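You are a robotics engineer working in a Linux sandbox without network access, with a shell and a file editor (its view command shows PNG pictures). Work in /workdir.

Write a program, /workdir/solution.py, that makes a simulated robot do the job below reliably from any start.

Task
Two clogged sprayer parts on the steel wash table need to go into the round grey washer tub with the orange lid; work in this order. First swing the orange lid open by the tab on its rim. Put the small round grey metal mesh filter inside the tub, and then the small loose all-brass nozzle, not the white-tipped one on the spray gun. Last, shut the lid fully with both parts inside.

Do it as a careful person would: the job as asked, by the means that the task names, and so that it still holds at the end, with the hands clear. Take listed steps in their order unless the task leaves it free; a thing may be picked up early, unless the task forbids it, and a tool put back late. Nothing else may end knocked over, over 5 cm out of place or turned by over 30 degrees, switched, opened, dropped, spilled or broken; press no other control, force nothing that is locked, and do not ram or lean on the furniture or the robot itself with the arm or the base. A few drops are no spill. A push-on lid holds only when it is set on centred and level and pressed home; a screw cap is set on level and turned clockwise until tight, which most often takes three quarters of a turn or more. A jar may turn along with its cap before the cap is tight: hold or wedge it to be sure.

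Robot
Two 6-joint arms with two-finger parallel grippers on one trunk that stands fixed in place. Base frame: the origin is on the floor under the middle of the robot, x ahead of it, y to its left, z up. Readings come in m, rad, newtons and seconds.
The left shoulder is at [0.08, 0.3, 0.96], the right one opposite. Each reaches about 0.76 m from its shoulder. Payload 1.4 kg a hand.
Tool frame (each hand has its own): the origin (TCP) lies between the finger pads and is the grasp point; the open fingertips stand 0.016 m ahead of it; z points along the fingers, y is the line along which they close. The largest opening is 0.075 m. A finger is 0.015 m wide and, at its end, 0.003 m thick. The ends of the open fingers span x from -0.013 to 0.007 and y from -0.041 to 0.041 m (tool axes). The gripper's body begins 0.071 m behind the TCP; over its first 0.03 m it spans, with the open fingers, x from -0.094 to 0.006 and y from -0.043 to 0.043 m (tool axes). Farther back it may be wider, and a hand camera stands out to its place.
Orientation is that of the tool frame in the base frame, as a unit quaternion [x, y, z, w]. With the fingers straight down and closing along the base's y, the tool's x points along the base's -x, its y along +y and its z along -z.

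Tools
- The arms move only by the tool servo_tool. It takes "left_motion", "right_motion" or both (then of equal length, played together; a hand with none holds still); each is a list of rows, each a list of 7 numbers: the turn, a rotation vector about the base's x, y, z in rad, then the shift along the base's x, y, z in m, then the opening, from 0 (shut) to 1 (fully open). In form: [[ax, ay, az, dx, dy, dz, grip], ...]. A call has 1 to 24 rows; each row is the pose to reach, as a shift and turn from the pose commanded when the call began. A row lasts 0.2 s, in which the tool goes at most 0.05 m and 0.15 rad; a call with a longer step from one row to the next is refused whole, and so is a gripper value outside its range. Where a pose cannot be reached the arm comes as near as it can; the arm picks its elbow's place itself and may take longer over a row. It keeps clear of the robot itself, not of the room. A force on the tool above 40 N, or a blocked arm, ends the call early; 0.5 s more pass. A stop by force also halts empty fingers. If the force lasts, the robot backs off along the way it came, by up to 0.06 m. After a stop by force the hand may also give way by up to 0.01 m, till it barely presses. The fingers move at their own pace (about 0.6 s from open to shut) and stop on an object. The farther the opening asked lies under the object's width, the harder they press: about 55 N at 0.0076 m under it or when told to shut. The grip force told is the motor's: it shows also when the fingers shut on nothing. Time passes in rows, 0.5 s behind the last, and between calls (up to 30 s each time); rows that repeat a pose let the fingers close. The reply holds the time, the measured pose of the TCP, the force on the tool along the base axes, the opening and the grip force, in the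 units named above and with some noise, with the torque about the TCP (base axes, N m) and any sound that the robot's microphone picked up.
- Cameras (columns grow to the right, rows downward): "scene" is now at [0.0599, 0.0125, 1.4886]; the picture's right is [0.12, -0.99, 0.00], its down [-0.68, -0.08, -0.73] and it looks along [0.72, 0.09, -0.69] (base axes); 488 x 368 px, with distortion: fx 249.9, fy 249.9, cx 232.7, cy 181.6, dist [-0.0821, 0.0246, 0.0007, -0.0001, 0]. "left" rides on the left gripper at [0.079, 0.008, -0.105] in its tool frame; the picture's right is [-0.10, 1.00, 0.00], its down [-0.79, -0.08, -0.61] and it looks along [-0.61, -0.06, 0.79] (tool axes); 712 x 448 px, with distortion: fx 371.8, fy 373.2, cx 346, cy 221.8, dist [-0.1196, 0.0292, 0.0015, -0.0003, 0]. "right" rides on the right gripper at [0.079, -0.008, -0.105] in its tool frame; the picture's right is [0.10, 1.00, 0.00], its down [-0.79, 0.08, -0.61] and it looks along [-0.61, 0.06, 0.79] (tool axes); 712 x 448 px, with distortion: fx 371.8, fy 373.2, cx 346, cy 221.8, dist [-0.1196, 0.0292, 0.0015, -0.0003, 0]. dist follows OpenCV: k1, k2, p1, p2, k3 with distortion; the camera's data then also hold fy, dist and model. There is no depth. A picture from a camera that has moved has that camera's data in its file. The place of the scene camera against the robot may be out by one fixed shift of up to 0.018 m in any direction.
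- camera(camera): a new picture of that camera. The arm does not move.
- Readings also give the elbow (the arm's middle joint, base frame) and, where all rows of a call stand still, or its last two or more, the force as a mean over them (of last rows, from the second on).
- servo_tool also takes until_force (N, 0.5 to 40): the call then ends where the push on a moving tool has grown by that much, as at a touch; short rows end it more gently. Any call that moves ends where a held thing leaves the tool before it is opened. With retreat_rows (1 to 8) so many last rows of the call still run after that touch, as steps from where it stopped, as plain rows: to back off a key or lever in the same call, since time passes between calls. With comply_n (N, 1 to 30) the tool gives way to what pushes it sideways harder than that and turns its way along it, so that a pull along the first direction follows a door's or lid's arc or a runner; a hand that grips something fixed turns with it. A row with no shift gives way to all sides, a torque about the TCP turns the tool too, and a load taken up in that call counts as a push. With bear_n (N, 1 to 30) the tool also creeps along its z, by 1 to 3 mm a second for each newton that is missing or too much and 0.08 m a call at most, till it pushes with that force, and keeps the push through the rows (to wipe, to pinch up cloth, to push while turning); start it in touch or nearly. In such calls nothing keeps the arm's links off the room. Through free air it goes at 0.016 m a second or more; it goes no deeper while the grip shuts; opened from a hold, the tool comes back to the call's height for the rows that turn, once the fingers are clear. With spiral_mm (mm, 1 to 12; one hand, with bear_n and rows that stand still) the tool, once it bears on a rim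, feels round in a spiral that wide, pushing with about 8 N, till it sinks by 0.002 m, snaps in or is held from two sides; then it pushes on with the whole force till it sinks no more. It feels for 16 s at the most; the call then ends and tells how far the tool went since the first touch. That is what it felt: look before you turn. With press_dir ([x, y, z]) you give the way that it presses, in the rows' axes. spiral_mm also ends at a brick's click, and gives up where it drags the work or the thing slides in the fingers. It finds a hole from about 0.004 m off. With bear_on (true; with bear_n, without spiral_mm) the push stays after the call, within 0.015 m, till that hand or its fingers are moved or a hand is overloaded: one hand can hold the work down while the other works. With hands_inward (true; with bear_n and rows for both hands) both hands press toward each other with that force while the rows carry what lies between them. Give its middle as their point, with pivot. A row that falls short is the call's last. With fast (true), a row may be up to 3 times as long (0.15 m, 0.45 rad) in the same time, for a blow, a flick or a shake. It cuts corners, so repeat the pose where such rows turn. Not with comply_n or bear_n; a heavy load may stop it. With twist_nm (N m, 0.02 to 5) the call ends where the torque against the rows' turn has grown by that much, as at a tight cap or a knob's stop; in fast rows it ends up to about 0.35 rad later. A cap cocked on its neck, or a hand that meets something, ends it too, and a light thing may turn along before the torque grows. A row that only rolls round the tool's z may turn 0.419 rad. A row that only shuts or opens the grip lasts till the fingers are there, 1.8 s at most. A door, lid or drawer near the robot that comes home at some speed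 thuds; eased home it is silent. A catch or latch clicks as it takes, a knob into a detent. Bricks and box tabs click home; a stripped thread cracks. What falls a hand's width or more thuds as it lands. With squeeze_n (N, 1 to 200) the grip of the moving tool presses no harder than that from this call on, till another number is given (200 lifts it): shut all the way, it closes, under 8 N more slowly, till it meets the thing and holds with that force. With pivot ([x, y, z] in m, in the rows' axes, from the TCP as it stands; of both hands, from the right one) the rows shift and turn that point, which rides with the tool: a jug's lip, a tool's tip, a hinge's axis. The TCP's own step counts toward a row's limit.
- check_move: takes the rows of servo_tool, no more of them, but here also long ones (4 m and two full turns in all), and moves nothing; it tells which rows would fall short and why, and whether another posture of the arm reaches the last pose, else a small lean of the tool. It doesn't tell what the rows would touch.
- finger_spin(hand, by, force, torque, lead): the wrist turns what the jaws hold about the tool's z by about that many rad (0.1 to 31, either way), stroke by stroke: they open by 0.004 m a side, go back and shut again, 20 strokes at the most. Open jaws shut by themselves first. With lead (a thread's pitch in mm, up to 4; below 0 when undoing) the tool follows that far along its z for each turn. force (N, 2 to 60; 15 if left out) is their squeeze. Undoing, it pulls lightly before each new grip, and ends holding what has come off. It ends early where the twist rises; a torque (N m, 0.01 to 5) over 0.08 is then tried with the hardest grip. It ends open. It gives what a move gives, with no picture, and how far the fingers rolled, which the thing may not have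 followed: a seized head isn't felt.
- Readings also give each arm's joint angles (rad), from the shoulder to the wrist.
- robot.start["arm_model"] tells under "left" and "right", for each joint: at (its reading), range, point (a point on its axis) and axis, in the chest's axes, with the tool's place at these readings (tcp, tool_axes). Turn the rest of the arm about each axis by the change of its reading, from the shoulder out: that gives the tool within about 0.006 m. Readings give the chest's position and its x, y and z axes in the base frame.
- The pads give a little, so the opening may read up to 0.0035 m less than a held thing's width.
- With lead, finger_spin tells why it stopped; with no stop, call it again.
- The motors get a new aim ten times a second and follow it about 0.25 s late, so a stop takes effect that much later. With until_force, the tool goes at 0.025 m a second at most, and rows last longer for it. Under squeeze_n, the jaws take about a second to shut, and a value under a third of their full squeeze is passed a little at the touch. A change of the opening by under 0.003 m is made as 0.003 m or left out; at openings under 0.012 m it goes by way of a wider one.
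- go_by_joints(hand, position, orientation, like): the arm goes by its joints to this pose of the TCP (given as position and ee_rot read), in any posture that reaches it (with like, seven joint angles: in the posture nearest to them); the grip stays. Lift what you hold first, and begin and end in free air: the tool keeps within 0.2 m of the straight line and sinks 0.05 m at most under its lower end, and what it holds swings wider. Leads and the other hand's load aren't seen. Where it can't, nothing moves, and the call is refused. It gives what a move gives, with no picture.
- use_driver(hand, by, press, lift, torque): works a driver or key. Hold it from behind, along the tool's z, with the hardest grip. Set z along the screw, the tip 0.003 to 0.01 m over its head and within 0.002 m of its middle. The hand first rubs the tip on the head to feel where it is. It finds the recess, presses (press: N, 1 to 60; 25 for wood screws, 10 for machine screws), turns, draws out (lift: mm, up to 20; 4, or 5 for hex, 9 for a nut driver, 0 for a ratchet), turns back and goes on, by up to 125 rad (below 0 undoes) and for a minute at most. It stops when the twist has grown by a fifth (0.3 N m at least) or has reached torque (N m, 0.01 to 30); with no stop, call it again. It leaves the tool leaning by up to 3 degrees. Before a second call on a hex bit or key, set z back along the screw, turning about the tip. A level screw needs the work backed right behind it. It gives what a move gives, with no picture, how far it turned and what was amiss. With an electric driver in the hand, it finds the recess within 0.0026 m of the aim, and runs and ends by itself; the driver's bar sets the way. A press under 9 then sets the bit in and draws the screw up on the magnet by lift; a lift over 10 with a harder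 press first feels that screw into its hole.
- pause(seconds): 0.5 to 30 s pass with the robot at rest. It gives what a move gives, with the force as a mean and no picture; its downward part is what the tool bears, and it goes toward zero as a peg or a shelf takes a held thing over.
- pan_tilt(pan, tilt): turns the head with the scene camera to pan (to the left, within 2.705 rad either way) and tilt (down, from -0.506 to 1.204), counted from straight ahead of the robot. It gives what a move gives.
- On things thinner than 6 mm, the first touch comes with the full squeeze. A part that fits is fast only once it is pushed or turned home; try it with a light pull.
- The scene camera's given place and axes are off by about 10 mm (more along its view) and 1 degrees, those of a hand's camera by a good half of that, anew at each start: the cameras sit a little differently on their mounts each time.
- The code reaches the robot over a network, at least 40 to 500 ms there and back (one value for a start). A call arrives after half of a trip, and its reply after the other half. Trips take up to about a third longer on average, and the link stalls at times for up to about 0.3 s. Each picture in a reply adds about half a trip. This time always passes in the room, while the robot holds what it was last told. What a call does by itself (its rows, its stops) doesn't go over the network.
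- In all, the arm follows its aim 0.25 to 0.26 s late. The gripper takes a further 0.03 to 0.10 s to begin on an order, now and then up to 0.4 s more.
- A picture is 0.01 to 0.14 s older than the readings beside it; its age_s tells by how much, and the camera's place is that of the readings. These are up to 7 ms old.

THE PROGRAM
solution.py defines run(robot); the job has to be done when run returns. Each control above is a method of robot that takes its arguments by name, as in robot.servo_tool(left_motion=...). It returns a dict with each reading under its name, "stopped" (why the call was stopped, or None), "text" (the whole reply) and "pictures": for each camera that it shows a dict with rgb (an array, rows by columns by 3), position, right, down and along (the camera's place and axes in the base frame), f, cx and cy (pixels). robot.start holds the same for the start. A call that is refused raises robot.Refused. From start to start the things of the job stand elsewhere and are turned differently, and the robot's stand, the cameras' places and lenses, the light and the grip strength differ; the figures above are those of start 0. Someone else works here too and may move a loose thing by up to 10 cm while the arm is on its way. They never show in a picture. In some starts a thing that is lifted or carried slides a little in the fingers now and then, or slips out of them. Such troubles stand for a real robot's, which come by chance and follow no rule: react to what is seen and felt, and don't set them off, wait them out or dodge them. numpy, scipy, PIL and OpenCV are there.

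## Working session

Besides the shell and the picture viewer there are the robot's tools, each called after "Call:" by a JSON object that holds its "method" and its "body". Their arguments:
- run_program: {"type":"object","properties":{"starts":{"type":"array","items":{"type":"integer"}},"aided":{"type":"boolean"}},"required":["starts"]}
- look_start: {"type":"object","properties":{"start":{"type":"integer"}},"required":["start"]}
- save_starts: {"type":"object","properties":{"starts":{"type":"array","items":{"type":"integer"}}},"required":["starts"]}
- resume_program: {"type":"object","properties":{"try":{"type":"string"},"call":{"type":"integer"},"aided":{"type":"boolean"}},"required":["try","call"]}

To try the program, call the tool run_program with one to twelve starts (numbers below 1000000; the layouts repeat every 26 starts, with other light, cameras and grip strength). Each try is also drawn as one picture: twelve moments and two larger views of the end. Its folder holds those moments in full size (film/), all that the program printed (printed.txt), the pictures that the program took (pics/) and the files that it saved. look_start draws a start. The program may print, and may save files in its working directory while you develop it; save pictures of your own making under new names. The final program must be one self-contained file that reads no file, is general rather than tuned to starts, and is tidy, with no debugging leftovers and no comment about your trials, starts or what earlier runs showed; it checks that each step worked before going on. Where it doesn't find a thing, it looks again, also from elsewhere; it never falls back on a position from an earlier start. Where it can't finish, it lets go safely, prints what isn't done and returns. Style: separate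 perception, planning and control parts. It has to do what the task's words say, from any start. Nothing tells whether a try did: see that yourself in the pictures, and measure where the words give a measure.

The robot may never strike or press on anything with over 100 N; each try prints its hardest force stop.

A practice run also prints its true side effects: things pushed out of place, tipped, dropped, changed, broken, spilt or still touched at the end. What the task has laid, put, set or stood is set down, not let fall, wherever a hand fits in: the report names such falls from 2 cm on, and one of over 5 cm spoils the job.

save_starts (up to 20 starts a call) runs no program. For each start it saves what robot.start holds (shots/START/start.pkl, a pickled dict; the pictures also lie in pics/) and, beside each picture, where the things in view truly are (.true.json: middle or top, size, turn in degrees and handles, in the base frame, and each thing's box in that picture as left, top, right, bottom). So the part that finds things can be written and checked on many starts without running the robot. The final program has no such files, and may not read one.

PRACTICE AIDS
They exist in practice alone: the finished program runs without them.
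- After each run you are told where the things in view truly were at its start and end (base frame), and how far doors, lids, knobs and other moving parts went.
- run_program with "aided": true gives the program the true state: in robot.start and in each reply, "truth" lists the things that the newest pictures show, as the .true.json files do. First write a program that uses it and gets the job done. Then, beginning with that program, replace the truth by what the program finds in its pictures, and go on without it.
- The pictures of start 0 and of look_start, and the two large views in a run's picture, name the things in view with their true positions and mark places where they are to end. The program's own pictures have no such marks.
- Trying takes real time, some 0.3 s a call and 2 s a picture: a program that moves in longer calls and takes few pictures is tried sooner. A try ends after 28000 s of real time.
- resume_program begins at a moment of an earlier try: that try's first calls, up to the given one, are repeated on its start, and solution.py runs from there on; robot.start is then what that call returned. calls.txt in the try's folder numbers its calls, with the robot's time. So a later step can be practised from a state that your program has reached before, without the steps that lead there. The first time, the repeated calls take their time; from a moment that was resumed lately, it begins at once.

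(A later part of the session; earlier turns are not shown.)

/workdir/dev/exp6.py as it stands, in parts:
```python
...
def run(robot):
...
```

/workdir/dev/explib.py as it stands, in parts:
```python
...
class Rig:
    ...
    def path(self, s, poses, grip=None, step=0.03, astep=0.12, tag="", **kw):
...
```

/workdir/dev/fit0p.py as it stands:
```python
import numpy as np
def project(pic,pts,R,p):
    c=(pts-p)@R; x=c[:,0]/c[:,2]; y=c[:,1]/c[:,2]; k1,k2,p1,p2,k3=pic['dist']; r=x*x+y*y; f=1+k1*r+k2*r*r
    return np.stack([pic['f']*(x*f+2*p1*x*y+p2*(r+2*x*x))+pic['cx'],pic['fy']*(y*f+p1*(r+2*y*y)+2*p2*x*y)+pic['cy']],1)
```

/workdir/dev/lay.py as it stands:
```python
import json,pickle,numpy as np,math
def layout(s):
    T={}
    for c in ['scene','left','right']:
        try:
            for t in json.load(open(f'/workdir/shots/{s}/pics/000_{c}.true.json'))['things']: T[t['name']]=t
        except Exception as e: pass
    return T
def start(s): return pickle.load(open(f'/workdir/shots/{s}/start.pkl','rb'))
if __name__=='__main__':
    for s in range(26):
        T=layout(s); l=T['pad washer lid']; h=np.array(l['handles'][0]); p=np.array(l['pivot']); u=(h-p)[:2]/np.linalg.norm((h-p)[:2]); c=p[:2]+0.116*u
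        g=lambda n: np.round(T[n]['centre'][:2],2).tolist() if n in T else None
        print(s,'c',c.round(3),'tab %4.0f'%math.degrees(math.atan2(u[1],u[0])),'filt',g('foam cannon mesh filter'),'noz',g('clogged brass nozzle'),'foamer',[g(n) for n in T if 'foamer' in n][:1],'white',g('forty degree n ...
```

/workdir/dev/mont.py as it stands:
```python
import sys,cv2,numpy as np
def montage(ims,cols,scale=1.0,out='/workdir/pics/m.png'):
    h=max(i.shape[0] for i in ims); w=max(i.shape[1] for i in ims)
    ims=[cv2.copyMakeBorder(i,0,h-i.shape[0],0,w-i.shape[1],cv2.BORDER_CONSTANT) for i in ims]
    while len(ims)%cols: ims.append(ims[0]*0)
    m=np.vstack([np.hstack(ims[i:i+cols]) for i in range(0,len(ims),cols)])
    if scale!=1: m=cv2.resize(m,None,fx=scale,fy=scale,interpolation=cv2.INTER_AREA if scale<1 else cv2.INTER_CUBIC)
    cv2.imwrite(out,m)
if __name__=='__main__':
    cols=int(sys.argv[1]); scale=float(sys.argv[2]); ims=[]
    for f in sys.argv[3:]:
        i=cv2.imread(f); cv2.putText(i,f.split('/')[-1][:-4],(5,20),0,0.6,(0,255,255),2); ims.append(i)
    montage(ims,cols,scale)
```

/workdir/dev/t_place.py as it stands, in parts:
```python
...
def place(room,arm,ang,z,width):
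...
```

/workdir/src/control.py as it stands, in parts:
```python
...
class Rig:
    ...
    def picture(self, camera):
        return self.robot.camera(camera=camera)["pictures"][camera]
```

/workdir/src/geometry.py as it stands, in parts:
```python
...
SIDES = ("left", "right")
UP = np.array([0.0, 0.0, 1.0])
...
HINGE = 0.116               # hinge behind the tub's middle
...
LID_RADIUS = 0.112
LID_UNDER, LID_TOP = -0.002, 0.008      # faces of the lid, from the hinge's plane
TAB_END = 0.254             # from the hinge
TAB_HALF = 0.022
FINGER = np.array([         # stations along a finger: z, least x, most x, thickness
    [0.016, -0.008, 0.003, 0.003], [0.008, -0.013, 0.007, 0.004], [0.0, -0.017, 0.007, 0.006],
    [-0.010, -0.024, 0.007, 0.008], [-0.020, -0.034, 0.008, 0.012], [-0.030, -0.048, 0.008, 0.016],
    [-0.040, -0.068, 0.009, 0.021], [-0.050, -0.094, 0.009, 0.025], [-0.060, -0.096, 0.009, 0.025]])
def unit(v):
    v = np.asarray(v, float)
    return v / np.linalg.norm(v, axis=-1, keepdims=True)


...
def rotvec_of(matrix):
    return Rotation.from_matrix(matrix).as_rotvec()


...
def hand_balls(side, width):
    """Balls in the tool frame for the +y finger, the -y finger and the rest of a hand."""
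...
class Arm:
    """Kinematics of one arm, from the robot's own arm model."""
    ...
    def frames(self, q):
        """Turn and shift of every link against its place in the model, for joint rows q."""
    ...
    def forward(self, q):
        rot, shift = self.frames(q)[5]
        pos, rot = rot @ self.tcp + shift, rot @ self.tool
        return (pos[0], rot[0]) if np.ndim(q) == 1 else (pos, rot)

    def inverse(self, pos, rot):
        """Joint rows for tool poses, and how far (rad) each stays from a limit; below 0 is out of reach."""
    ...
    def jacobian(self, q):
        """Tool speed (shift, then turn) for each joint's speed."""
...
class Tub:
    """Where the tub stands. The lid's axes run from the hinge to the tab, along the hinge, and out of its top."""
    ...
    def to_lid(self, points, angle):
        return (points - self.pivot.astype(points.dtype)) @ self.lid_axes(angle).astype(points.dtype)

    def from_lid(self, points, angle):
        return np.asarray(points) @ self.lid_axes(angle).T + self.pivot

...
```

View /workdir/pics/m.png

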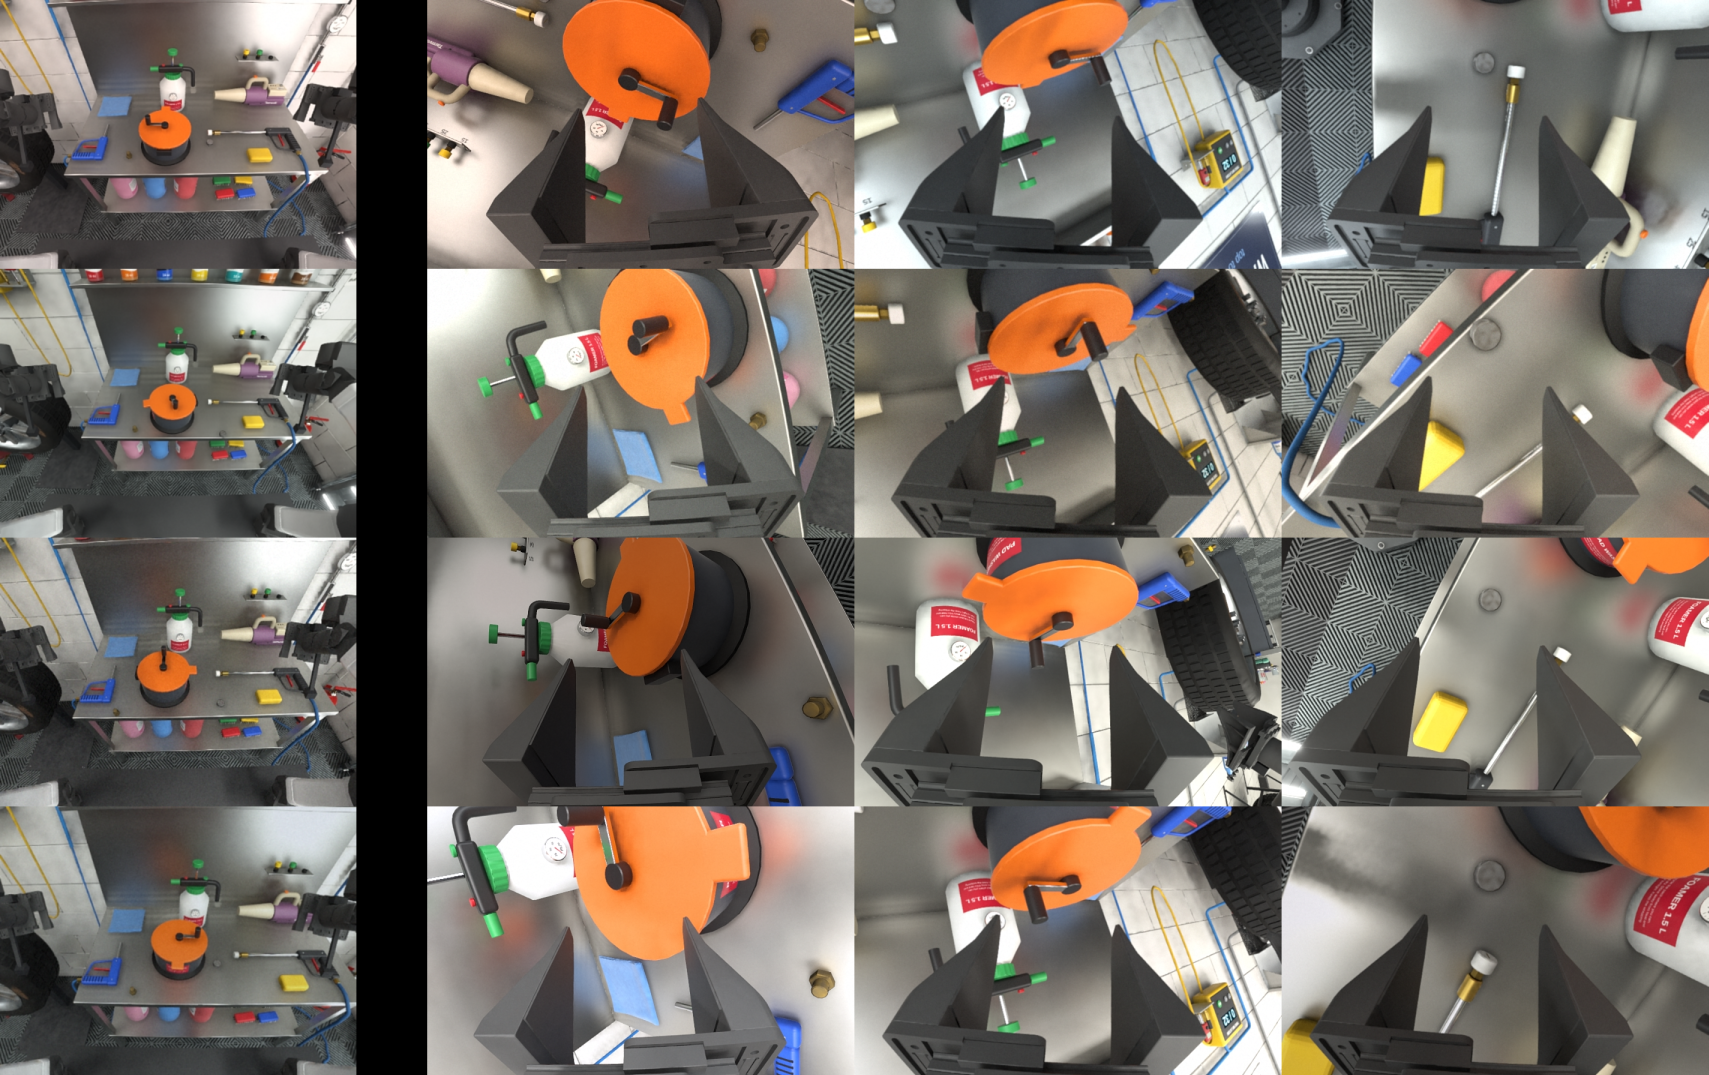

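```bash
cd /workdir/dev; cat > v2.py <<'E'
import sys; sys.path[:0]=['/workdir/src']
from geometry import *
import lay
from fit0p import project
from mont import montage
ims=[]
for s in range(6):
    st=lay.start(s); side=SIDES[s%2]; pc=st['pictures'][side]
    p=np.array(st[side+'_position']); R=Rotation.from_quat(st[side+'_ee_rot']).as_matrix(); C=np.stack([pc['right'],pc['down'],pc['along']],1)
    print(side,(R.T@(pc['position']-p)).round(4),np.degrees(rotvec_of(R.T@C)).round(1),pc['f'],pc['cx'],pc['cy'],st[side+'_width'])
    for sg in(-1,1):
        P=np.array([[[hi,sg*.0375,z],[lo,sg*.0375,z],[hi,sg*(.0375+t),z]] for z,lo,hi,t in FINGER]).reshape(-1,3)
        uv=project(pc,P@R.T+p,C,pc['position']); c=uv[0].astype(int); k=2.5
        im=cv2.resize(cv2.convertScaleAbs(pc['rgb'][c[1]-30:c[1]+100,c[0]-70:c[0]+70,::-1],alpha=1.5),None,fx=k,fy=k,interpolation=cv2.INTER_CUBIC)
        for j,q in enumerate(uv): cv2.circle(im,tuple(((q-c+[70.5,30.5])*k).astype(int)),2,[(0,255,0),(0,0,255),(255,255,0)][j%3],-1)
        ims.append(im)
montage(ims,4)
E
python3 v2.py
```

```text
left [ 0.0789  0.0082 -0.1049] [-28.4 -31.4  91.8] 371.8 346.0 221.8 0.0751
right [ 0.0784 -0.0077 -0.1036] [-30.7 -27.6  81.1] 371.8 346.0 221.8 0.075
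left [ 0.0793  0.008  -0.1047] [-28.4 -31.3  91.8] 371.8 346.0 221.8 0.0751
right [ 0.0791 -0.0065 -0.1035] [-30.5 -27.7  81.2] 371.8 346.0 221.8 0.075
left [ 0.0789  0.0075 -0.1046] [-28.4 -31.2  91.8] 371.8 346.0 221.8 0.0751
right [ 0.0794 -0.0088 -0.1036] [-30.5 -27.6  81.1] 371.8 346.0 221.8 0.075
```

View /workdir/pics/m.png

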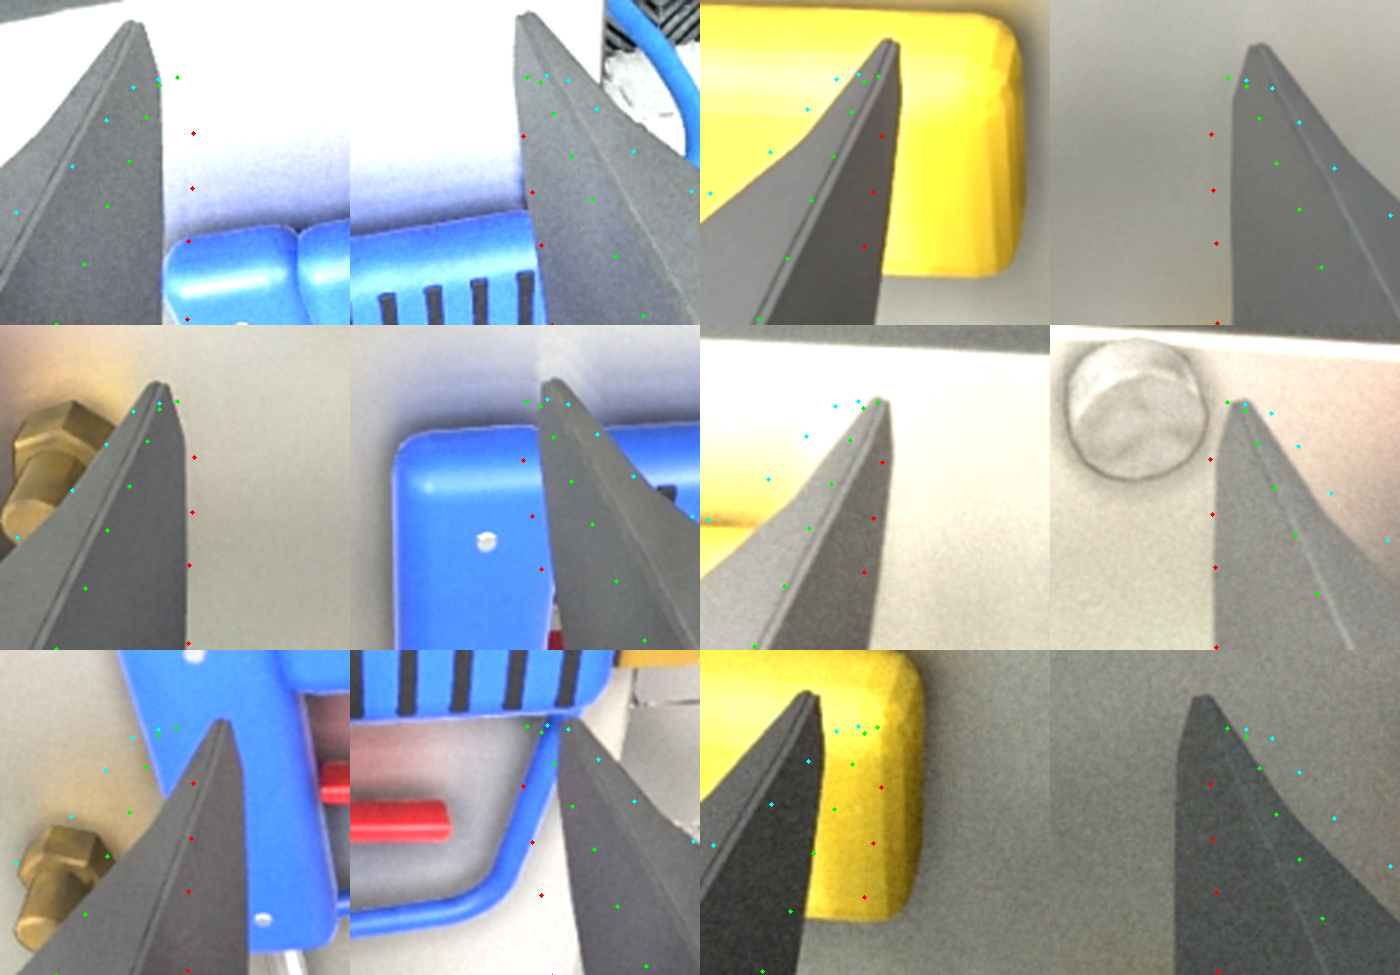

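```bash
cd /workdir/dev; cat > fing.py <<'E'
import sys; sys.path[:0]=['/workdir/src']
from geometry import *
import lay
from fit0p import project
from mont import montage
np.set_printoptions(suppress=True,linewidth=200)
# outline of +y finger: (x, dy from pad, z)
OUT=np.array([[-0.024,0,-0.010],[-0.018,0,0.0],[-0.008,0,0.015],[0.006,0.0005,0.016],[0.007,0.003,0.015],[0.007,0.006,0.003],[0.007,0.009,-0.008],[0.007,0.014,-0.016]])
def samples(O):
    n=[8,8,8,3,8,8,6]; return np.vstack([np.linspace(a,b,k+2)[1:-1] for a,b,k in zip(O,O[1:],n)]),np.vstack([np.tile(unit(b-a),(k,1)) for a,b,k in zip(O,O[1:],n)])
D=[]
for s in range(26):
    st=lay.start(s)
    for side in SIDES:
        pc=st['pictures'][side]; p=np.array(st[side+'_position']); R=Rotation.from_quat(st[side+'_ee_rot']).as_matrix(); C=np.stack([pc['right'],pc['down'],pc['along']],1)
        L=cv2.GaussianBlur(np.log(pc['rgb'].astype(np.float32).mean(2)+15),(0,0),1.0)
        D.append(dict(pc=pc,C=R.T@C,l=R.T@(pc['position']-p),g=(cv2.Sobel(L,5,1,0)/8,cv2.Sobel(L,5,0,1)/8),side=side))
def score(d,O,T):
    P,W=samples(O); tot=0
    for sg in(1,-1):
        Q=(P+[0,.0375,0])*[1,sg,1]; t=unit(project(d['pc'],Q+1e-4*W*[1,sg,1],d['C'],d['l'])-project(d['pc'],Q,d['C'],d['l']))
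        uv=project(d['pc'],(Q[None]-T[:,None]).reshape(-1,3),d['C'],d['l']).reshape(len(T),-1,2).astype(np.float32)
        gx,gy=[cv2.remap(g,uv[...,0],uv[...,1],cv2.INTER_LINEAR) for g in d['g']]
        v=sg*(gx*t[:,1]-gy*t[:,0]); v=np.where(v>0,v,-0.5*v); tot=tot+(v/(v+0.06)).mean(1)
    return tot/2
def grid(r,n): return np.stack(np.meshgrid(*[np.linspace(-a,a,k) for a,k in zip(r,n)]),-1).reshape(-1,3)
def find(d,O):
    T=grid([.014,.014,.014],[29,29,11])@d['C'].T; t=T[score(d,O,T).argmax()]
    T=t+grid([.0015,.0015,.003],[11,11,11])@d['C'].T; s=score(d,O,T); return T[s.argmax()],s.max()
from scipy.optimize import minimize
for it in range(5):
    r=[find(d,OUT) for d in D]; T=np.array([x[0] for x in r]); S=np.array([x[1] for x in r]); good=S>=np.percentile(S,20)
    m=np.median(T[good],0) if it<2 else T.mean(0); print(it,S.mean().round(3),S.min().round(3),(m*1000).round(1),(T.std(0)*1000).round(1))
    m[1]=0; T=T-m; OUT=OUT-m*0
    sh=OUT-m
    def mk(z):
        O=sh.copy(); O[:3,0]+=z[:3]*1e-3; O[3:,1]+=z[3:8]*1e-3; O[2:5,2]+=z[8:11]*1e-3; O[6,2]+=z[11]*1e-3; return O
    z=minimize(lambda z:-np.mean([score(d,mk(z),t[None])[0] for d,t,g in zip(D,T,good) if g][::2])+1e-4*z@z,np.zeros(12),method='Powell',options=dict(maxiter=2,xtol=.05)).x; OUT=mk(z)
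print(OUT.round(4).tolist()); print(np.c_[T*1000,S].round(1)[np.argsort(S)[:6]]); print(np.abs(T).max(0))
ims=[]
for k in list(np.argsort(S)[:6])+[0,1,2]:
    d=D[k]; im=cv2.resize(d['pc']['rgb'][110:270,170:530,::-1],None,fx=1.4,fy=1.4); t=find(d,OUT)[0]
    for sg in(1,-1):
        for q in project(d['pc'],(samples(OUT)[0]+[0,.0375,0])*[1,sg,1]-t,d['C'],d['l']): cv2.circle(im,tuple(((q-[169.5,109.5])*1.4).astype(int)),1,(0,255,0),-1)
    ims.append(im)
montage(ims,3)
E
time python3 fing.py
```

```text
0 0.496 0.32 [ 2.7  0.6 -0.8] [4.9 4.3 5.1]
1 0.613 0.341 [ 0.3  0.7 -0.2] [4.9 4.3 5.1]
2 0.619 0.345 [-1.   1.2  1.2] [4.9 4.3 5. ]
3 0.62 0.346 [-0.   1.2  0. ] [4.8 4.3 5. ]
4 0.62 0.346 [-0.   1.2  0.1] [4.8 4.3 5.1]
[[-0.0257, 0.0, -0.0103], [-0.0195, 0.0, -0.0003], [-0.0064, 0.0, 0.0157], [0.004, 0.0005, 0.0185], [0.005, 0.0031, 0.0191], [0.005, 0.0062, 0.0027], [0.005, 0.0076, -0.0061], [0.005, 0.0109, -0.0163]]
[[ -5.4   1.8  10.    0.3]
 [-10.    5.3   8.    0.4]
 [ -5.4   6.9   0.8   0.5]
 [ -1.9   7.5  -6.1   0.5]
 [ -0.6  -1.1   0.2   0.5]
 [ -1.6   3.9   3.5   0.6]]
[0.01007454 0.01137809 0.01164782]
real	0m43.517s
user	1m4.896s
sys	0m7.459s
```

View /workdir/pics/m.png

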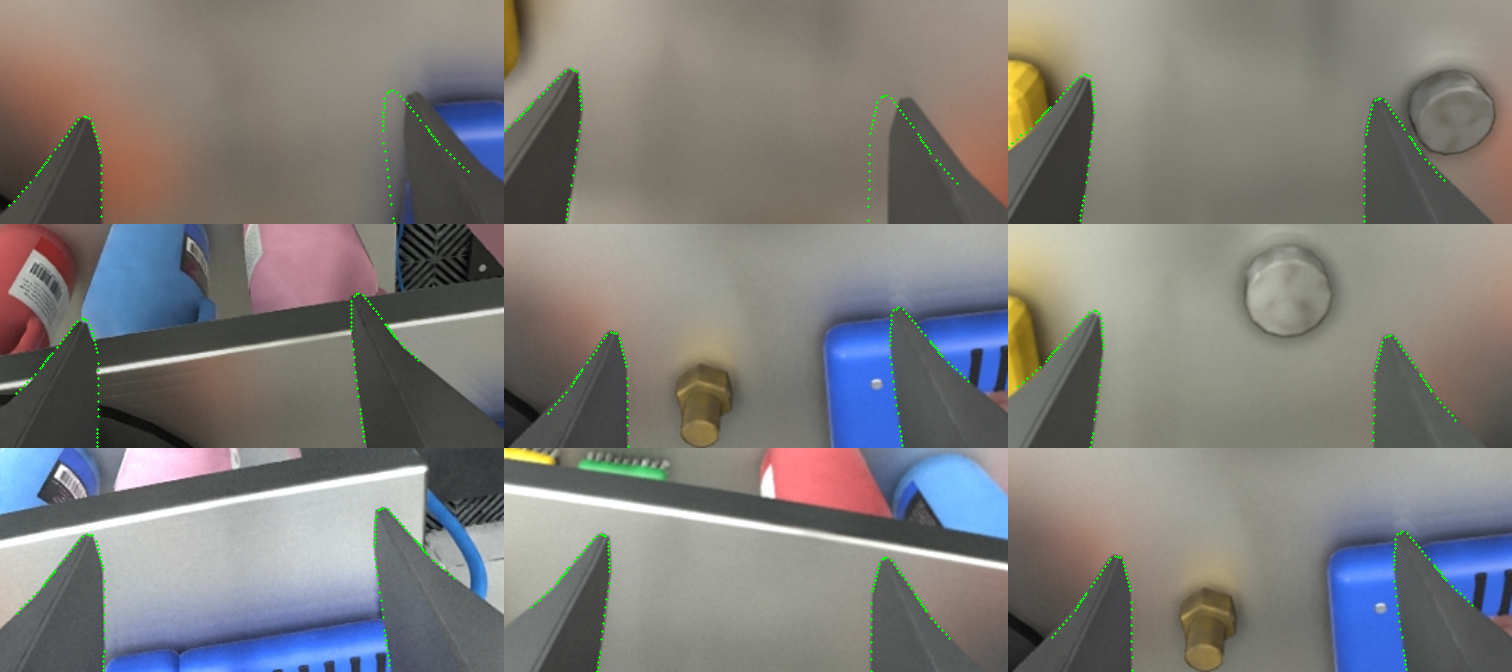

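```bash
cd /workdir/dev; sed -i 's/grid(\[.014,.014,.014\],\[29,29,11\])/grid([.016,.016,.028],[27,27,23])/; s/for it in range(5)/for it in range(4)/; s/^OUT=.*/OUT=np.array([[-0.0257, 0.0, -0.0103], [-0.0195, 0.0, -0.0003], [-0.0064, 0.0, 0.0157], [0.004, 0.0005, 0.0185], [0.005, 0.0031, 0.0191], [0.005, 0.0062, 0.0027], [0.005, 0.0076, -0.0061], [0.005, 0.0109, -0.0163]])/; s/m=np.median(T\[good\],0) if it<2 else T.mean(0)/m=T.mean(0)/' fing.py; cat >> fing.py <<'E'
TC=np.array([t@d['C'] for t,d in zip(T,D)])*1000; print(TC.mean(0).round(1),TC.std(0).round(1),np.abs(TC).max(0).round(1)); print(TC[::2].mean(0).round(1),TC[1::2].mean(0).round(1)); print(sorted({d['pc']['f'] for d in D}))
E
python3 fing.py
```

```text
0 0.629 0.516 [-0.2  1.1  0.3] [5.2 4.2 5.7]
1 0.63 0.514 [-0.   1.1  0.1] [5.2 4.2 5.7]
2 0.63 0.514 [-0.   1.1  0. ] [5.2 4.2 5.7]
3 0.63 0.514 [-0.   1.1 -0. ] [5.2 4.2 5.7]
[[-0.0255, 0.0, -0.0107], [-0.0194, 0.0, -0.0007], [-0.0051, 0.0, 0.0162], [0.0042, 0.0007, 0.0184], [0.0052, 0.0032, 0.0185], [0.0052, 0.0061, 0.0023], [0.0052, 0.0074, -0.0055], [0.0052, 0.0109, -0.0167]]
[[-5.5  6.7  0.9  0.5]
 [-1.7  7.5 -6.3  0.5]
 [-0.7 -1.   0.1  0.5]
 [-9.5 -1.2 17.6  0.5]
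 [-1.5  3.9  3.5  0.6]
 [-8.5  0.1 10.3  0.6]]
[0.01408465 0.01135993 0.01755505]
[1.1 0.  0. ] [4.2 3.3 7. ] [12.3  9.3 21. ]
[ 0.8 -0.2 -0.2] [1.4 0.2 0.2]
[371.8]
```

```bash
cd /workdir/src; cat > perception.py <<'E'


# ---------------------------------------------------------------------------
# Perception: cameras, the lid, the parts, and the errors of the arms' readings
# ---------------------------------------------------------------------------

FINGER_OUTLINE = np.array([     # a finger's silhouette near its tip: x, y from the pad, z
    [-0.0255, 0.0, -0.0107], [-0.0194, 0.0, -0.0007], [-0.0051, 0.0, 0.0162], [0.0042, 0.0007, 0.0184],
    [0.0052, 0.0032, 0.0185], [0.0052, 0.0061, 0.0023], [0.0052, 0.0074, -0.0055], [0.0052, 0.0109, -0.0167]])


def sample(image, pixels):
    return map_coordinates(image, [pixels[..., 1], pixels[..., 0]], order=1, mode="nearest")


def box_grid(half_sizes, counts):
    axes = [np.linspace(-half, half, count) for half, count in zip(half_sizes, counts)]
    return np.stack(np.meshgrid(*axes), -1).reshape(-1, len(axes))


class Camera:
    """A lens at a place; axes holds the picture's right, its down and the line of sight as columns."""

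    def __init__(self, picture, place=None, axes=None):
        self.picture = picture
        self.place = np.array(picture["position"], float) if place is None else place
        given = np.stack([picture["right"], picture["down"], picture["along"]], 1)
        self.axes = Rotation.from_matrix(given).as_matrix() if axes is None else axes
        self.focal = np.array([picture["f"], picture.get("fy", picture["f"])], float)
        self.centre = np.array([picture["cx"], picture["cy"]], float)
        self.distortion = np.array(picture.get("dist", np.zeros(5)), float)
        self.size = np.array(picture["rgb"].shape[1::-1])

    def pixels(self, points):
        local = (points - self.place) @ self.axes
        depth = np.maximum(local[..., 2], 0.01)
        x, y = np.clip(local[..., 0] / depth, -1.6, 1.6), np.clip(local[..., 1] / depth, -1.6, 1.6)
        k1, k2, p1, p2, k3 = self.distortion
        r = x * x + y * y
        bulge = 1 + r * (k1 + r * (k2 + r * k3))
        bent = [x * bulge + 2 * p1 * x * y + p2 * (r + 2 * x * x), y * bulge + 2 * p2 * x * y + p1 * (r + 2 * y * y)]
        return np.stack(bent, -1) * self.focal + self.centre

    def rays(self, pixels):
        bent = (np.reshape(pixels, (-1, 1, 2)) - self.centre) / self.focal
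        flat = cv2.undistortPoints(bent, np.eye(3), self.distortion).reshape(-1, 2)
        return unit(np.c_[flat, np.ones(len(flat))] @ self.axes.T)

    def on_plane(self, pixels, height):
        rays = self.rays(pixels)
        return self.place + rays * ((height - self.place[2]) / np.minimum(rays[:, 2], -1e-3))[:, None]

    def shows(self, pixels, border=2):
        return np.all((pixels >= border) & (pixels <= self.size - 1 - border), -1)


def lens_shift(cameras, width):
    """How far a hand's camera sits from its given place, told by the fingers in its pictures.

    The cameras are given in the tool frame, and so is the shift."""
    ends = list(zip(FINGER_OUTLINE, FINGER_OUTLINE[1:], (8, 8, 8, 3, 8, 8, 6)))
    points = np.vstack([np.linspace(a, b, n + 2)[1:-1] for a, b, n in ends]) + [0, width / 2, 0]
    ahead = points + 1e-4 * np.vstack([np.tile(unit(b - a), (n, 1)) for a, b, n in ends])
    slopes = []
    for camera in cameras:
        light = cv2.GaussianBlur(np.log(camera.picture["rgb"].astype(np.float32).mean(2) + 15), (0, 0), 1.0)
        slopes.append([cv2.Sobel(light, cv2.CV_32F, 1, 0) / 8, cv2.Sobel(light, cv2.CV_32F, 0, 1) / 8])
    lens = cameras[0]

    def best_of(shifts):
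        score = 0
        for mirror in (1, -1):
            flip = [1, mirror, 1]
            along = mirror * unit(lens.pixels(ahead * flip) - lens.pixels(points * flip))
            at = lens.pixels(points * flip - shifts[:, None]).astype(np.float32)
            for pair in slopes:
                gx, gy = (cv2.remap(slope, at, None, cv2.INTER_LINEAR) for slope in pair)
                rise = gx * along[:, 1] - gy * along[:, 0]
                rise = np.where(rise > 0, rise, -0.5 * rise)
                score = score + (rise / (rise + 0.06)).mean(1)
        return shifts[np.argmax(score)]

    rough = best_of(box_grid([0.017, 0.015, 0.028], [29, 25, 23]) @ lens.axes.T)
    return best_of(rough + box_grid([0.0015, 0.0015, 0.003], [11, 11, 11]) @ lens.axes.T)


def orange_mask(rgb):
    """The lid's pixels, cut off at half the strength of its colour."""
    r, g, b = np.moveaxis(cv2.GaussianBlur(rgb.astype(np.float32), (0, 0), 0.6), -1, 0)
    strength = np.minimum(g - b, 0.8 * (r - g))
    core = ((strength > 0.16 * r) & (r - b > 0.55 * r) & (strength > 12)).astype(np.uint8)
    core = cv2.morphologyEx(core, cv2.MORPH_OPEN, np.ones((2, 2), np.uint8))
    near = np.ones((5, 5), np.uint8)
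    typical = cv2.blur(strength * core, (7, 7)) / np.maximum(cv2.blur(core.astype(np.float32), (7, 7)), 1e-3)
    return (cv2.dilate(core, near) > 0) & (strength > 0.5 * typical)


def signed_distance(mask):
    """Pixels to the mask's edge, above zero outside it."""
    mask = mask.astype(np.uint8)
    outside = cv2.distanceTransform(1 - mask, cv2.DIST_L2, 5)
    inside = cv2.distanceTransform(mask, cv2.DIST_L2, 5)
    return cv2.GaussianBlur(np.where(mask > 0, 0.5 - inside, outside - 0.5), (0, 0), 0.7)


def lid_outline():
    """Points round the lid in its own plane, and their outward normals."""
    start = math.asin(TAB_HALF / LID_RADIUS)
    round_ = np.linspace(start + 0.05, 2 * np.pi - start - 0.05, 90)
    rim = np.c_[np.cos(round_), np.sin(round_)]
    side = np.linspace(HINGE + LID_RADIUS + 0.002, TAB_END - 0.003, 8)
    end = np.linspace(0.003 - TAB_HALF, TAB_HALF - 0.003, 12)
    points = np.vstack([rim * LID_RADIUS + [HINGE, 0], np.c_[side, 0 * side + TAB_HALF],
                        np.c_[side, 0 * side - TAB_HALF], np.c_[0 * end + TAB_END, end]])
    return points, np.vstack([rim, np.tile([0, 1], (8, 1)), np.tile([0, -1], (8, 1)), np.tile([1, 0], (12, 1))])
E
cat > ../dev/cal.py <<'E'
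import sys,pickle; sys.path[:0]=['/workdir/src']
exec(open('/workdir/src/geometry.py').read()+open('/workdir/src/perception.py').read())
import lay
from mont import montage
np.set_printoptions(suppress=True,linewidth=200)
OP,ON=lid_outline()
def sil(tub,ang,eye,dims):
    e=tub.to_lid(eye,ang); P=OP+ON*dims[0]; P[90:106,1]+=np.sign(P[90:106,1])*dims[1]; P[106:,0]+=dims[2]
    facing=np.einsum('ij,ij->i',e[:2]-P,ON)>0; above=e[2]>0.003
    h=np.where(facing==above,LID_UNDER-dims[3],LID_TOP+dims[3])
    return tub.from_lid(np.c_[P,h],ang)
def handmask(cam,side,w):
    m=np.zeros(cam.size[::-1],np.uint8); B=np.vstack(hand_balls(side,w)); B=B[B[:,2]>-0.09]; d=np.linalg.norm(B[:,:3]-cam.place,axis=1)
    for c,r in zip(cam.pixels(B[:,:3]),(B[:,3]+0.004)/d*cam.focal[0]): cv2.circle(m,(int(c[0]),int(c[1])),int(r),1,-1)
    return m>0
def load(run):
    s=int(run.split('start')[1]); st=lay.start(s); L=pickle.load(open(f'../runs/{run}/log.pkl','rb'))
    T={t['name']:t for t in L[0]['truth']}; l=T['pad washer lid']; P=np.array(l['pivot']); u=unit((np.array(l['handles'][0])-P)[:2]); tub=Tub(*(P[:2]+HINGE*u),math.atan2(u[1],u[0]))
    out=[]
    for side in SIDES:
        arm=Arm(st,side); E=[e for e in L if e['cam']==side]
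        def intool(e): c=Camera(e['pic']); p,R=e['pose'][side]; return Camera(e['pic'],R.T@(c.place-p),R.T@c.axes)
        cams=[intool(e) for e in E]; sh=lens_shift(cams[:3],0.075); print(side,'lens',(sh*1000).round(1),(lens_shift(cams[4:5],0.075)*1000).round(1), 'fk-read',np.abs([arm.forward(e['q'][side])[0]-e['pose'][side][0] for e in E]).max().round(4))
        prev=None
        for e,c in zip(E,cams):
            if e['tag']=='lid':
                c.place=c.place+sh; m=orange_mask(e['pic']['rgb']); n,lab,stat,_=cv2.connectedComponentsWithStats(m.astype(np.uint8)); m=lab==1+stat[1:,4].argmax()
                cs,_=cv2.findContours(m.astype(np.uint8),cv2.RETR_EXTERNAL,cv2.CHAIN_APPROX_NONE); m=cv2.drawContours(np.zeros(m.shape,np.uint8),cs,-1,1,-1)>0
                out.append(dict(side=side,arm=arm,q=e['q'][side],pose=e['pose'][side],cam=c,sd=signed_distance(m),hid=handmask(c,side,0.075),tub=tub,run=run,dq=e['q'][side]-arm.inverse(*e['aim'][side])[0]))
    return out
def camat(v,off):
    p0,R0=v['arm'].forward(v['q']); p1,R1=v['arm'].forward(v['q']+off); p,R=v['pose']; R=R1@R0.T@R; p=p+p1-p0
    return Camera(v['cam'].picture,p+R@v['cam'].place,R@v['cam'].axes)
def fit(v,off0,sig,dims=np.zeros(4),scales=(30,10,4,1.5,1)):
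    off=off0.copy()
    for sc in scales:
        c=camat(v,off); P=sil(v['tub'],0,c.place,dims); uv=c.pixels(P); ok=c.shows(uv,4)&(sample(v['hid'].astype(np.float32),uv)<0.5)
        def res(o):
            r=sample(v['sd'],camat(v,o).pixels(P[ok])); return np.r_[np.sign(r)*np.sqrt(np.log1p((r/sc)**2))*0.7,(o-off0)/sig]
        r=least_squares(res,off,x_scale=0.01,diff_step=None,method='lm'); off=r.x
    v['r']=sample(v['sd'],camat(v,off).pixels(P[ok])); v['ok']=ok
    return off,np.linalg.inv(r.jac.T@r.jac)
if __name__=='__main__':
  V=[]
  for run in('011_start19','011_start3','011_start7','011_start25'):
    W=load(run)
    for side in SIDES:
        U=[v for v in W if v['side']==side]; o=np.median([fit(v,np.zeros(6),0.04)[0] for v in U],0)
        for v in U:
            v['off'],v['cov']=fit(v,o,0.02,scales=(10,4,1.5,1))
        O=np.array([v['off'] for v in U]); print(run,side,'mean',np.degrees(O.mean(0)).round(1),'sd',np.degrees(O.std(0)).round(2),'res',np.round([np.median(np.abs(v['r'])) for v in U],1))
        print('     tcp err vs mean mm',np.round([np.linalg.norm(v['arm'].forward(v['q']+v['off'])[0]-v['arm'].forward(v['q']+O.mean(0))[0])*1000 for v in U],1),' raw',np.round([np.linalg.norm(v['arm'].forward(v['q']+v['off'])[0]-v['arm'].forward(v['q'])[0])*1000 for v in U],0))
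    V+=W
  pickle.dump(V,open('/tmp/V.pkl','wb'))
E
cd ../dev; time python3 cal.py
```

```text
left lens [-2.4 -3.3 -2.1] [-2.  -3.6 -2.6] fk-read 0.0004
right lens [ 4.   0.8 -5.1] [ 6.9  2.1 -6. ] fk-read 0.0007
011_start19 left mean [-1.1  0.9 -0.4  1.2 -2.6 -3. ] sd [0.28 0.43 0.3  0.41 0.61 0.77] res [0.5 0.3 0.3 0.3 0.4 0.4 0.3 0.4 0.2 0.2]
     tcp err vs mean mm [2.9 3.2 3.  4.2 1.6 8.6 4.6 2.4 3.6 4.2]  raw [ 9. 11. 10.  8.  7. 15.  7.  2. 10. 11.]
011_start19 right mean [-0.7 -2.6  2.3 -1.3 -1.4  1.5] sd [0.65 0.84 0.39 0.39 1.03 1.1 ] res [0.4 0.5 0.5 0.5 0.7 0.3 0.6 0.4 0.3 0.4]
     tcp err vs mean mm [ 4.9  8.2 12.4 12.2  5.1  7.5  4.1  5.3  8.2  7.6]  raw [14. 14.  7.  6. 10.  7. 12. 16. 22. 17.]
left lens [ 5.5 -2.8 -4.1] [ 5.9 -2.5 -3.6] fk-read 0.0007
right lens [ 2.6 -0.6 -1.9] [ 4.9 -0.8 -1.8] fk-read 0.0005
011_start3 left mean [ 0.1 -3.5  3.3 -2.3 -0.8 -4.5] sd [0.85 0.53 0.73 0.53 0.52 0.93] res [0.4 0.3 0.4 0.5 0.3 0.3 0.4 0.5 0.4 0.2]
     tcp err vs mean mm [ 4.3  6.3 10.8  6.2 10.3  8.8  3.9  4.   9.   7.2]  raw [13. 15. 17. 20. 14. 21. 20. 18. 18. 21.]
011_start3 right mean [-1.  -0.3  0.3  0.8 -2.   0.8] sd [0.2  0.27 0.22 0.33 0.31 0.26] res [0.4 0.4 0.4 0.3 0.3 0.2 0.2 0.3 0.3 0.5]
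     tcp err vs mean mm [1.2 2.4 3.8 2.5 1.5 3.9 2.6 2.  2.1 1.2]  raw [ 6. 13. 15. 11.  6.  5.  5.  7.  8.  6.]
left lens [ 8.8  7.  -5.6] [ 9.8  6.4 -5.8] fk-read 0.0005
right lens [-6.1  6.4  2. ] [-4.1  8.   1.2] fk-read 0.0007
011_start7 left mean [-0.5 -3.1  2.5 -1.7 -0.9  1.3] sd [0.53 0.82 0.61 0.49 0.49 0.79] res [0.3 0.3 0.3 0.3 0.6 0.5 0.4 0.3 0.3 0.2]
     tcp err vs mean mm [ 4.6  5.4  7.8  6.   5.2 11.2  7.1  5.8  5.4  5.8]  raw [12. 14. 12. 16. 12.  5.  9. 14. 15. 18.]
011_start7 right mean [ 0.2  0.9 -0.8  1.7  1.3  1.5] sd [0.29 0.42 0.57 0.46 0.48 0.88] res [0.4 0.3 0.5 0.5 0.7 0.5 0.6 0.5 0.5 0.3]
     tcp err vs mean mm [4.1 1.7 4.6 2.2 2.3 7.7 4.6 2.6 6.4 4.4]  raw [ 9.  5.  3.  7.  7.  5.  4. 11. 13. 12.]
left lens [ 4.7  7.2 -0.8] [ 5.4  6.  -1. ] fk-read 0.001
right lens [2.9 4.  0.4] [4.4 4.2 1.6] fk-read 0.001
011_start25 left mean [-0.2 -1.   0.3  0.5  0.8  0.5] sd [0.51 0.52 0.41 0.5  0.74 0.63] res [0.4 0.3 0.2 0.3 0.6 0.3 0.3 0.3 0.4 0.4]
     tcp err vs mean mm [1.6 8.1 2.1 4.3 5.5 5.1 3.6 3.1 4.9 2.6]  raw [ 7. 10.  2.  8.  2.  3.  4.  7.  5.  7.]
011_start25 right mean [-0.2  0.3 -0.6  1.1  0.2  1.1] sd [0.21 0.35 0.45 0.52 0.48 0.4 ] res [0.3 0.5 0.4 0.5 0.2 0.2 0.4 0.3 0.4 0.7]
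     tcp err vs mean mm [3.3 1.2 2.9 5.3 1.4 2.2 2.6 1.9 1.2 4.3]  raw [5. 4. 1. 4. 2. 4. 5. 4. 4. 3.]
real	0m38.201s
user	0m37.056s
sys	0m1.785s
```

```bash
cd /workdir/dev; python3 - <<'E'
s=open('cal.py').read()
s=s.replace("""        def intool(e): c=Camera(e['pic']); p,R=e['pose'][side]; return Camera(e['pic'],R.T@(c.place-p),R.T@c.axes)
""","""        c=Camera(st['pictures'][side]); p=np.array(st[side+'_position']); R=Rotation.from_quat(st[side+'_ee_rot']).as_matrix(); ml,mR=R.T@(c.place-p),R.T@c.axes
        def intool(e): return Camera(e['pic'],ml,mR)
        for e in E:
            c=Camera(e['pic']); R=c.axes@mR.T; p=c.place-R@ml; e['moved']=np.linalg.norm(p-e['pose'][side][0]); e['pose'][side]=(p,R); e['q'][side]=arm.inverse(p,R)[0]
        print('moved',np.round([e['moved']*1000 for e in E],1))
""")
open('cal.py','w').write(s)
E
python3 cal.py | grep -v "^     tcp" | cut -c1-150
cat > cal2.py <<'E'
from cal import *
V=pickle.load(open('/tmp/V.pkl','rb'))
def grav(v):
    a=v['arm']; fr=a.frames(v['q']); ms=[(1,(a.points[1]+a.points[2])/2,1.3),(2,(a.points[2]+a.points[3])/2,1.0),(3,a.wrist,0.5),(5,a.tcp+a.tool@[-0.035,0,-0.11],1.1)]
    t=np.zeros(6)
    for j in range(6):
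        ax=fr[j][0][0]@a.axes[j]; pt=fr[j][0][0]@a.points[j]+fr[j][1][0]
        for l,c,m in ms:
            if l>=j: t[j]+=np.cross(fr[l][0][0]@c+fr[l][1][0]-pt,-9.81*m*UP)@ax
    return t
for v in V: v['g']=grav(v)
groups=[[v for v in V if v['run']==r and v['side']==s] for r in sorted({v['run'] for v in V}) for s in SIDES]
def feats(v,kind):
    F=[np.eye(6)*0.03]
    if 'g' in kind: F.append(np.diag(v['g']*[0,.004,.004,.01,.01,.01]))
    if 'q' in kind: F.append(np.diag(v['q']-v['arm'].at)*0.015)
    if 'h' in kind: F+= [np.diag(np.sin(v['q']))*0.015,np.diag(np.cos(v['q']))*0.015]
    if 'd' in kind: F.append(np.diag(np.tanh(v['dq']/0.002))*0.005)
    if 's' in kind: F.append(np.diag(np.tanh(v['g']/0.1))*0.005)
    if 'm' in kind:
        J=v['arm'].jacobian(v['q']); R=v['pose'][1]; F.append(np.linalg.solve(J,np.r_[np.zeros((3,3)),R*0.01])); F.append(np.linalg.solve(J,np.r_[R*0.0015,np.zeros((3,3))]))
    if 'b' in kind: J=v['arm'].jacobian(v['q']); F.append(np.linalg.solve(J,np.r_[np.eye(3)*0.002,np.zeros((3,3))]))
    return np.hstack(F)
for kind in('','m','g','q','h','d','s','mg','mq','md','ms','mgd','mgq','mgqd','mgqdb'):
    E=[];A=[];Z=[]
    for U in groups:
        for k,t in enumerate(U):
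            H=0;b=0
            for v in U:
                if v is t: continue
                F=feats(v,kind); W=np.linalg.inv(v['cov']+np.eye(6)*0.002**2); H=H+F.T@W@F; b=b+F.T@W@v['off']
            z=np.linalg.solve(H+np.eye(len(H)),b); d=t['arm'].jacobian(t['q'])@(feats(t,kind)@z-t['off']); E.append(np.linalg.norm(d[:3])); A.append(np.linalg.norm(d[3:]))
        Z.append(z)
    print('%6s'%kind,'LOO tcp rms %.1f max %.1f mm; ang rms %.2f'%(np.sqrt(np.mean(np.square(E)))*1000,max(E)*1000,np.degrees(np.sqrt(np.mean(np.square(A))))))
    if kind in('g','d'): print(np.round(np.array(Z)[:,6:],1))
print('fit sd tcp',np.median([np.sqrt(np.trace((v['arm'].jacobian(v['q'])@v['cov']@v['arm'].jacobian(v['q']).T)[:3,:3])) for v in V]))
E
python3 cal2.py
```

```text
moved [0.5 0.5 1.1 0.8 0.7 0.9 0.6 0.3 0.5 0.4]
left lens [-2.3 -3.  -2.8] [-2.3 -3.3 -2.8] fk-read 0.0
moved [1.2 2.2 2.1 1.9 2.6 2.2 0.6 1.2 1.5 2.8 2.5 2.4]
right lens [ 5.   0.4 -5.8] [ 4.7  0.4 -6. ] fk-read 0.0
011_start19 left mean [-1.1  1.  -0.4  1.2 -2.6 -2.9] sd [0.27 0.46 0.31 0.41 0.58 0.83] res [0.5 0.3 0.3 0.2 0.4 0.4 0.3 0.4 0.2 0.2]
011_start19 right mean [-0.6 -2.4  2.1 -1.3 -1.3  1.6] sd [0.58 0.84 0.35 0.38 0.96 1.03] res [0.4 0.6 0.5 0.5 0.6 0.3 0.6 0.4 0.3 0.4]
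moved [0.6 0.4 0.7 0.7 0.7 1.4 0.8 0.9 0.7 1.1 0.9 1.2]
left lens [ 5.7 -2.8 -4. ] [ 5.7 -2.8 -4. ] fk-read 0.0001
moved [1.3 0.4 1.2 2.1 1.3 2.4 2.6 2.3 1.6 1.7 0.8 1.3]
right lens [ 3.6 -1.3 -1.1] [ 4.1 -1.6 -2.4] fk-read 0.0
011_start3 left mean [ 0.1 -3.5  3.3 -2.1 -0.8 -4.6] sd [0.84 0.54 0.72 0.58 0.48 0.94] res [0.4 0.3 0.4 0.5 0.3 0.3 0.4 0.4 0.4 0.2]
011_start3 right mean [-1.1 -0.4  0.3  1.  -2.   0.7] sd [0.21 0.35 0.26 0.34 0.31 0.21] res [0.4 0.4 0.4 0.3 0.3 0.2 0.2 0.2 0.3 0.5]
moved [0.4 0.9 0.6 0.7 1.4 1.  0.3 0.3 0.8 0.9 1.1 1.2]
left lens [ 8.5  7.2 -5.8] [ 8.3  6.9 -5.9] fk-read 0.0
moved [1.6 1.7 1.9 1.8 2.5 2.6 3.2 3.1 1.7 2.7 3.4 3.8]
right lens [-5.3  6.6  1.1] [-5.   6.6 -0.4] fk-read 0.0
011_start7 left mean [-0.5 -3.   2.4 -1.7 -0.9  1.3] sd [0.52 0.85 0.58 0.46 0.5  0.78] res [0.3 0.3 0.3 0.3 0.6 0.4 0.4 0.3 0.3 0.2]
011_start7 right mean [ 0.3  1.  -0.8  1.5  1.4  1.5] sd [0.28 0.45 0.45 0.5  0.49 0.87] res [0.4 0.3 0.5 0.5 0.7 0.5 0.6 0.5 0.5 0.3]
moved [0.3 0.6 0.9 1.  1.2 1.3 0.8 0.6 0.9 0.5 0.6 0.9]
left lens [ 4.9  7.2 -0.6] [ 5.3  7.2 -1.1] fk-read 0.0
moved [1.1 1.5 1.4 0.9 2.3 3.  2.1 2.7 1.8 2.5 2.9 2.3]
right lens [ 3.4  3.6 -0.8] [ 3.3  3.6 -0.2] fk-read 0.0
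011_start25 left mean [-0.3 -1.2  0.4  0.6  0.9  0.4] sd [0.48 0.55 0.39 0.61 0.88 0.69] res [0.4 0.3 0.2 0.3 2.  0.2 0.3 0.3 0.5 0.3]
011_start25 right mean [-0.1  0.5 -0.6  0.9  0.2  1.1] sd [0.25 0.38 0.42 0.51 0.44 0.28] res [0.3 0.5 0.4 0.5 0.2 0.2 0.4 0.4 0.4 0.7]
       LOO tcp rms 5.6 max 10.5 mm; ang rms 0.86
     m LOO tcp rms 4.5 max 9.4 mm; ang rms 0.74
     g LOO tcp rms 4.2 max 10.0 mm; ang rms 0.91
[[ 0.  -0.2  1.1  0.7 -2.6  0.1]
 [ 0.   1.1 -0.5  0.3  2.5  0.6]
 [ 0.   0.6 -0.2  0.4  1.5 -0.6]
 [ 0.  -0.2  0.4 -0.7 -1.7  0.9]
 [ 0.   0.5 -1.2 -1.   2.1  1.7]
 [ 0.   0.1  0.6  0.5 -0.5 -0.4]
 [ 0.   1.  -0.4 -0.2  3.   0.7]
 [ 0.  -0.1  1.   0.7 -1.8 -1.6]]
     q LOO tcp rms 4.0 max 8.2 mm; ang rms 0.95
     h LOO tcp rms 4.0 max 8.9 mm; ang rms 0.98
     d LOO tcp rms 5.9 max 13.5 mm; ang rms 0.97
[[ 0.5  0.5  0.4  0.7  0.1  0.3]
 [-0.4  0.1  1.5  0.2  0.3 -1.9]
 [ 0.1  0.5  0.1  0.3  1.  -0.9]
 [-0.9 -0.3  0.1  0.4 -0.3  0. ]
 [-0.1  0.2  0.7  0.8  1.  -0.7]
 [-0.1 -0.1 -0.6 -0.1  0.1  0.2]
 [-0.  -0.1  1.1  0.5  0.   1.1]
 [-0.4  1.3  0.1 -1.2 -0.5 -0.2]]
     s LOO tcp rms 5.4 max 10.8 mm; ang rms 0.93
    mg LOO tcp rms 3.8 max 9.0 mm; ang rms 0.76
    mq LOO tcp rms 3.4 max 8.7 mm; ang rms 0.70
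    md LOO tcp rms 4.7 max 12.1 mm; ang rms 0.82
    ms LOO tcp rms 4.4 max 9.0 mm; ang rms 0.78
   mgd LOO tcp rms 4.0 max 11.1 mm; ang rms 0.83
   mgq LOO tcp rms 3.3 max 8.9 mm; ang rms 0.71
  mgqd LOO tcp rms 3.3 max 8.5 mm; ang rms 0.76
 mgqdb LOO tcp rms 3.2 max 8.9 mm; ang rms 0.74
fit sd tcp 0.0016658323143207607
```

```bash
cd /workdir/dev; cat > v3.py <<'E'
from cal import *
V=pickle.load(open('/tmp/V.pkl','rb'))
def box(lo,hi):
    c=np.array([[x,y,z] for x in(lo[0],hi[0]) for y in(lo[1],hi[1]) for z in(lo[2],hi[2])]); return [np.array([c[i],c[j]]) for i in range(8) for j in range(i) if (c[i]!=c[j]).sum()==1]
def circ(a,b,r,z): t=np.linspace(0,2*np.pi,50); return np.c_[a+r*np.cos(t),b+r*np.sin(t),0*t+z]
lines=box((-.125,-.03,.885),(-.107,.03,.925))+[circ(0,0,.117,.8),circ(0,0,.117,.808),circ(0,0,.112,.922),circ(0,.068,.013,.986),circ(0,.068,.013,.948),circ(0,0,.014,.948)]+box((.11,-.022,.912),(.138,.022,.922))
sc=[]
for v in V:
    c=camat(v,v['off']); t=v['tub']; uv=c.pixels(t.middle+t.axes@[-.12,0,.9]); e=(c.place-t.middle)@t.axes
    sc.append((e[0] if c.shows(uv,45) and not v['hid'][int(uv[1]),int(uv[0])] else 9))
ims=[]
for k in np.array(np.argsort(sc))[[0,3,7,11,15,20]]:
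    v=V[k]; c=camat(v,v['off']); t=v['tub']; o=np.clip(c.pixels(t.middle+t.axes@[-.05,0,.9]).astype(int)-[140,100],0,[430,240]); K=1.9
    im=cv2.resize(((c.picture['rgb'][o[1]:o[1]+200,o[0]:o[0]+280,::-1]/255.)**0.55*255).astype(np.uint8),None,fx=K,fy=K,interpolation=cv2.INTER_CUBIC)
    cv2.polylines(im,[((c.pixels(l@t.axes.T+t.middle)-o+.5)*K).astype(np.int32) for l in lines],False,(0,255,0),1); ims.append(im)
montage(ims,3)
E
python3 v3.py
```

```text
(no output)
```

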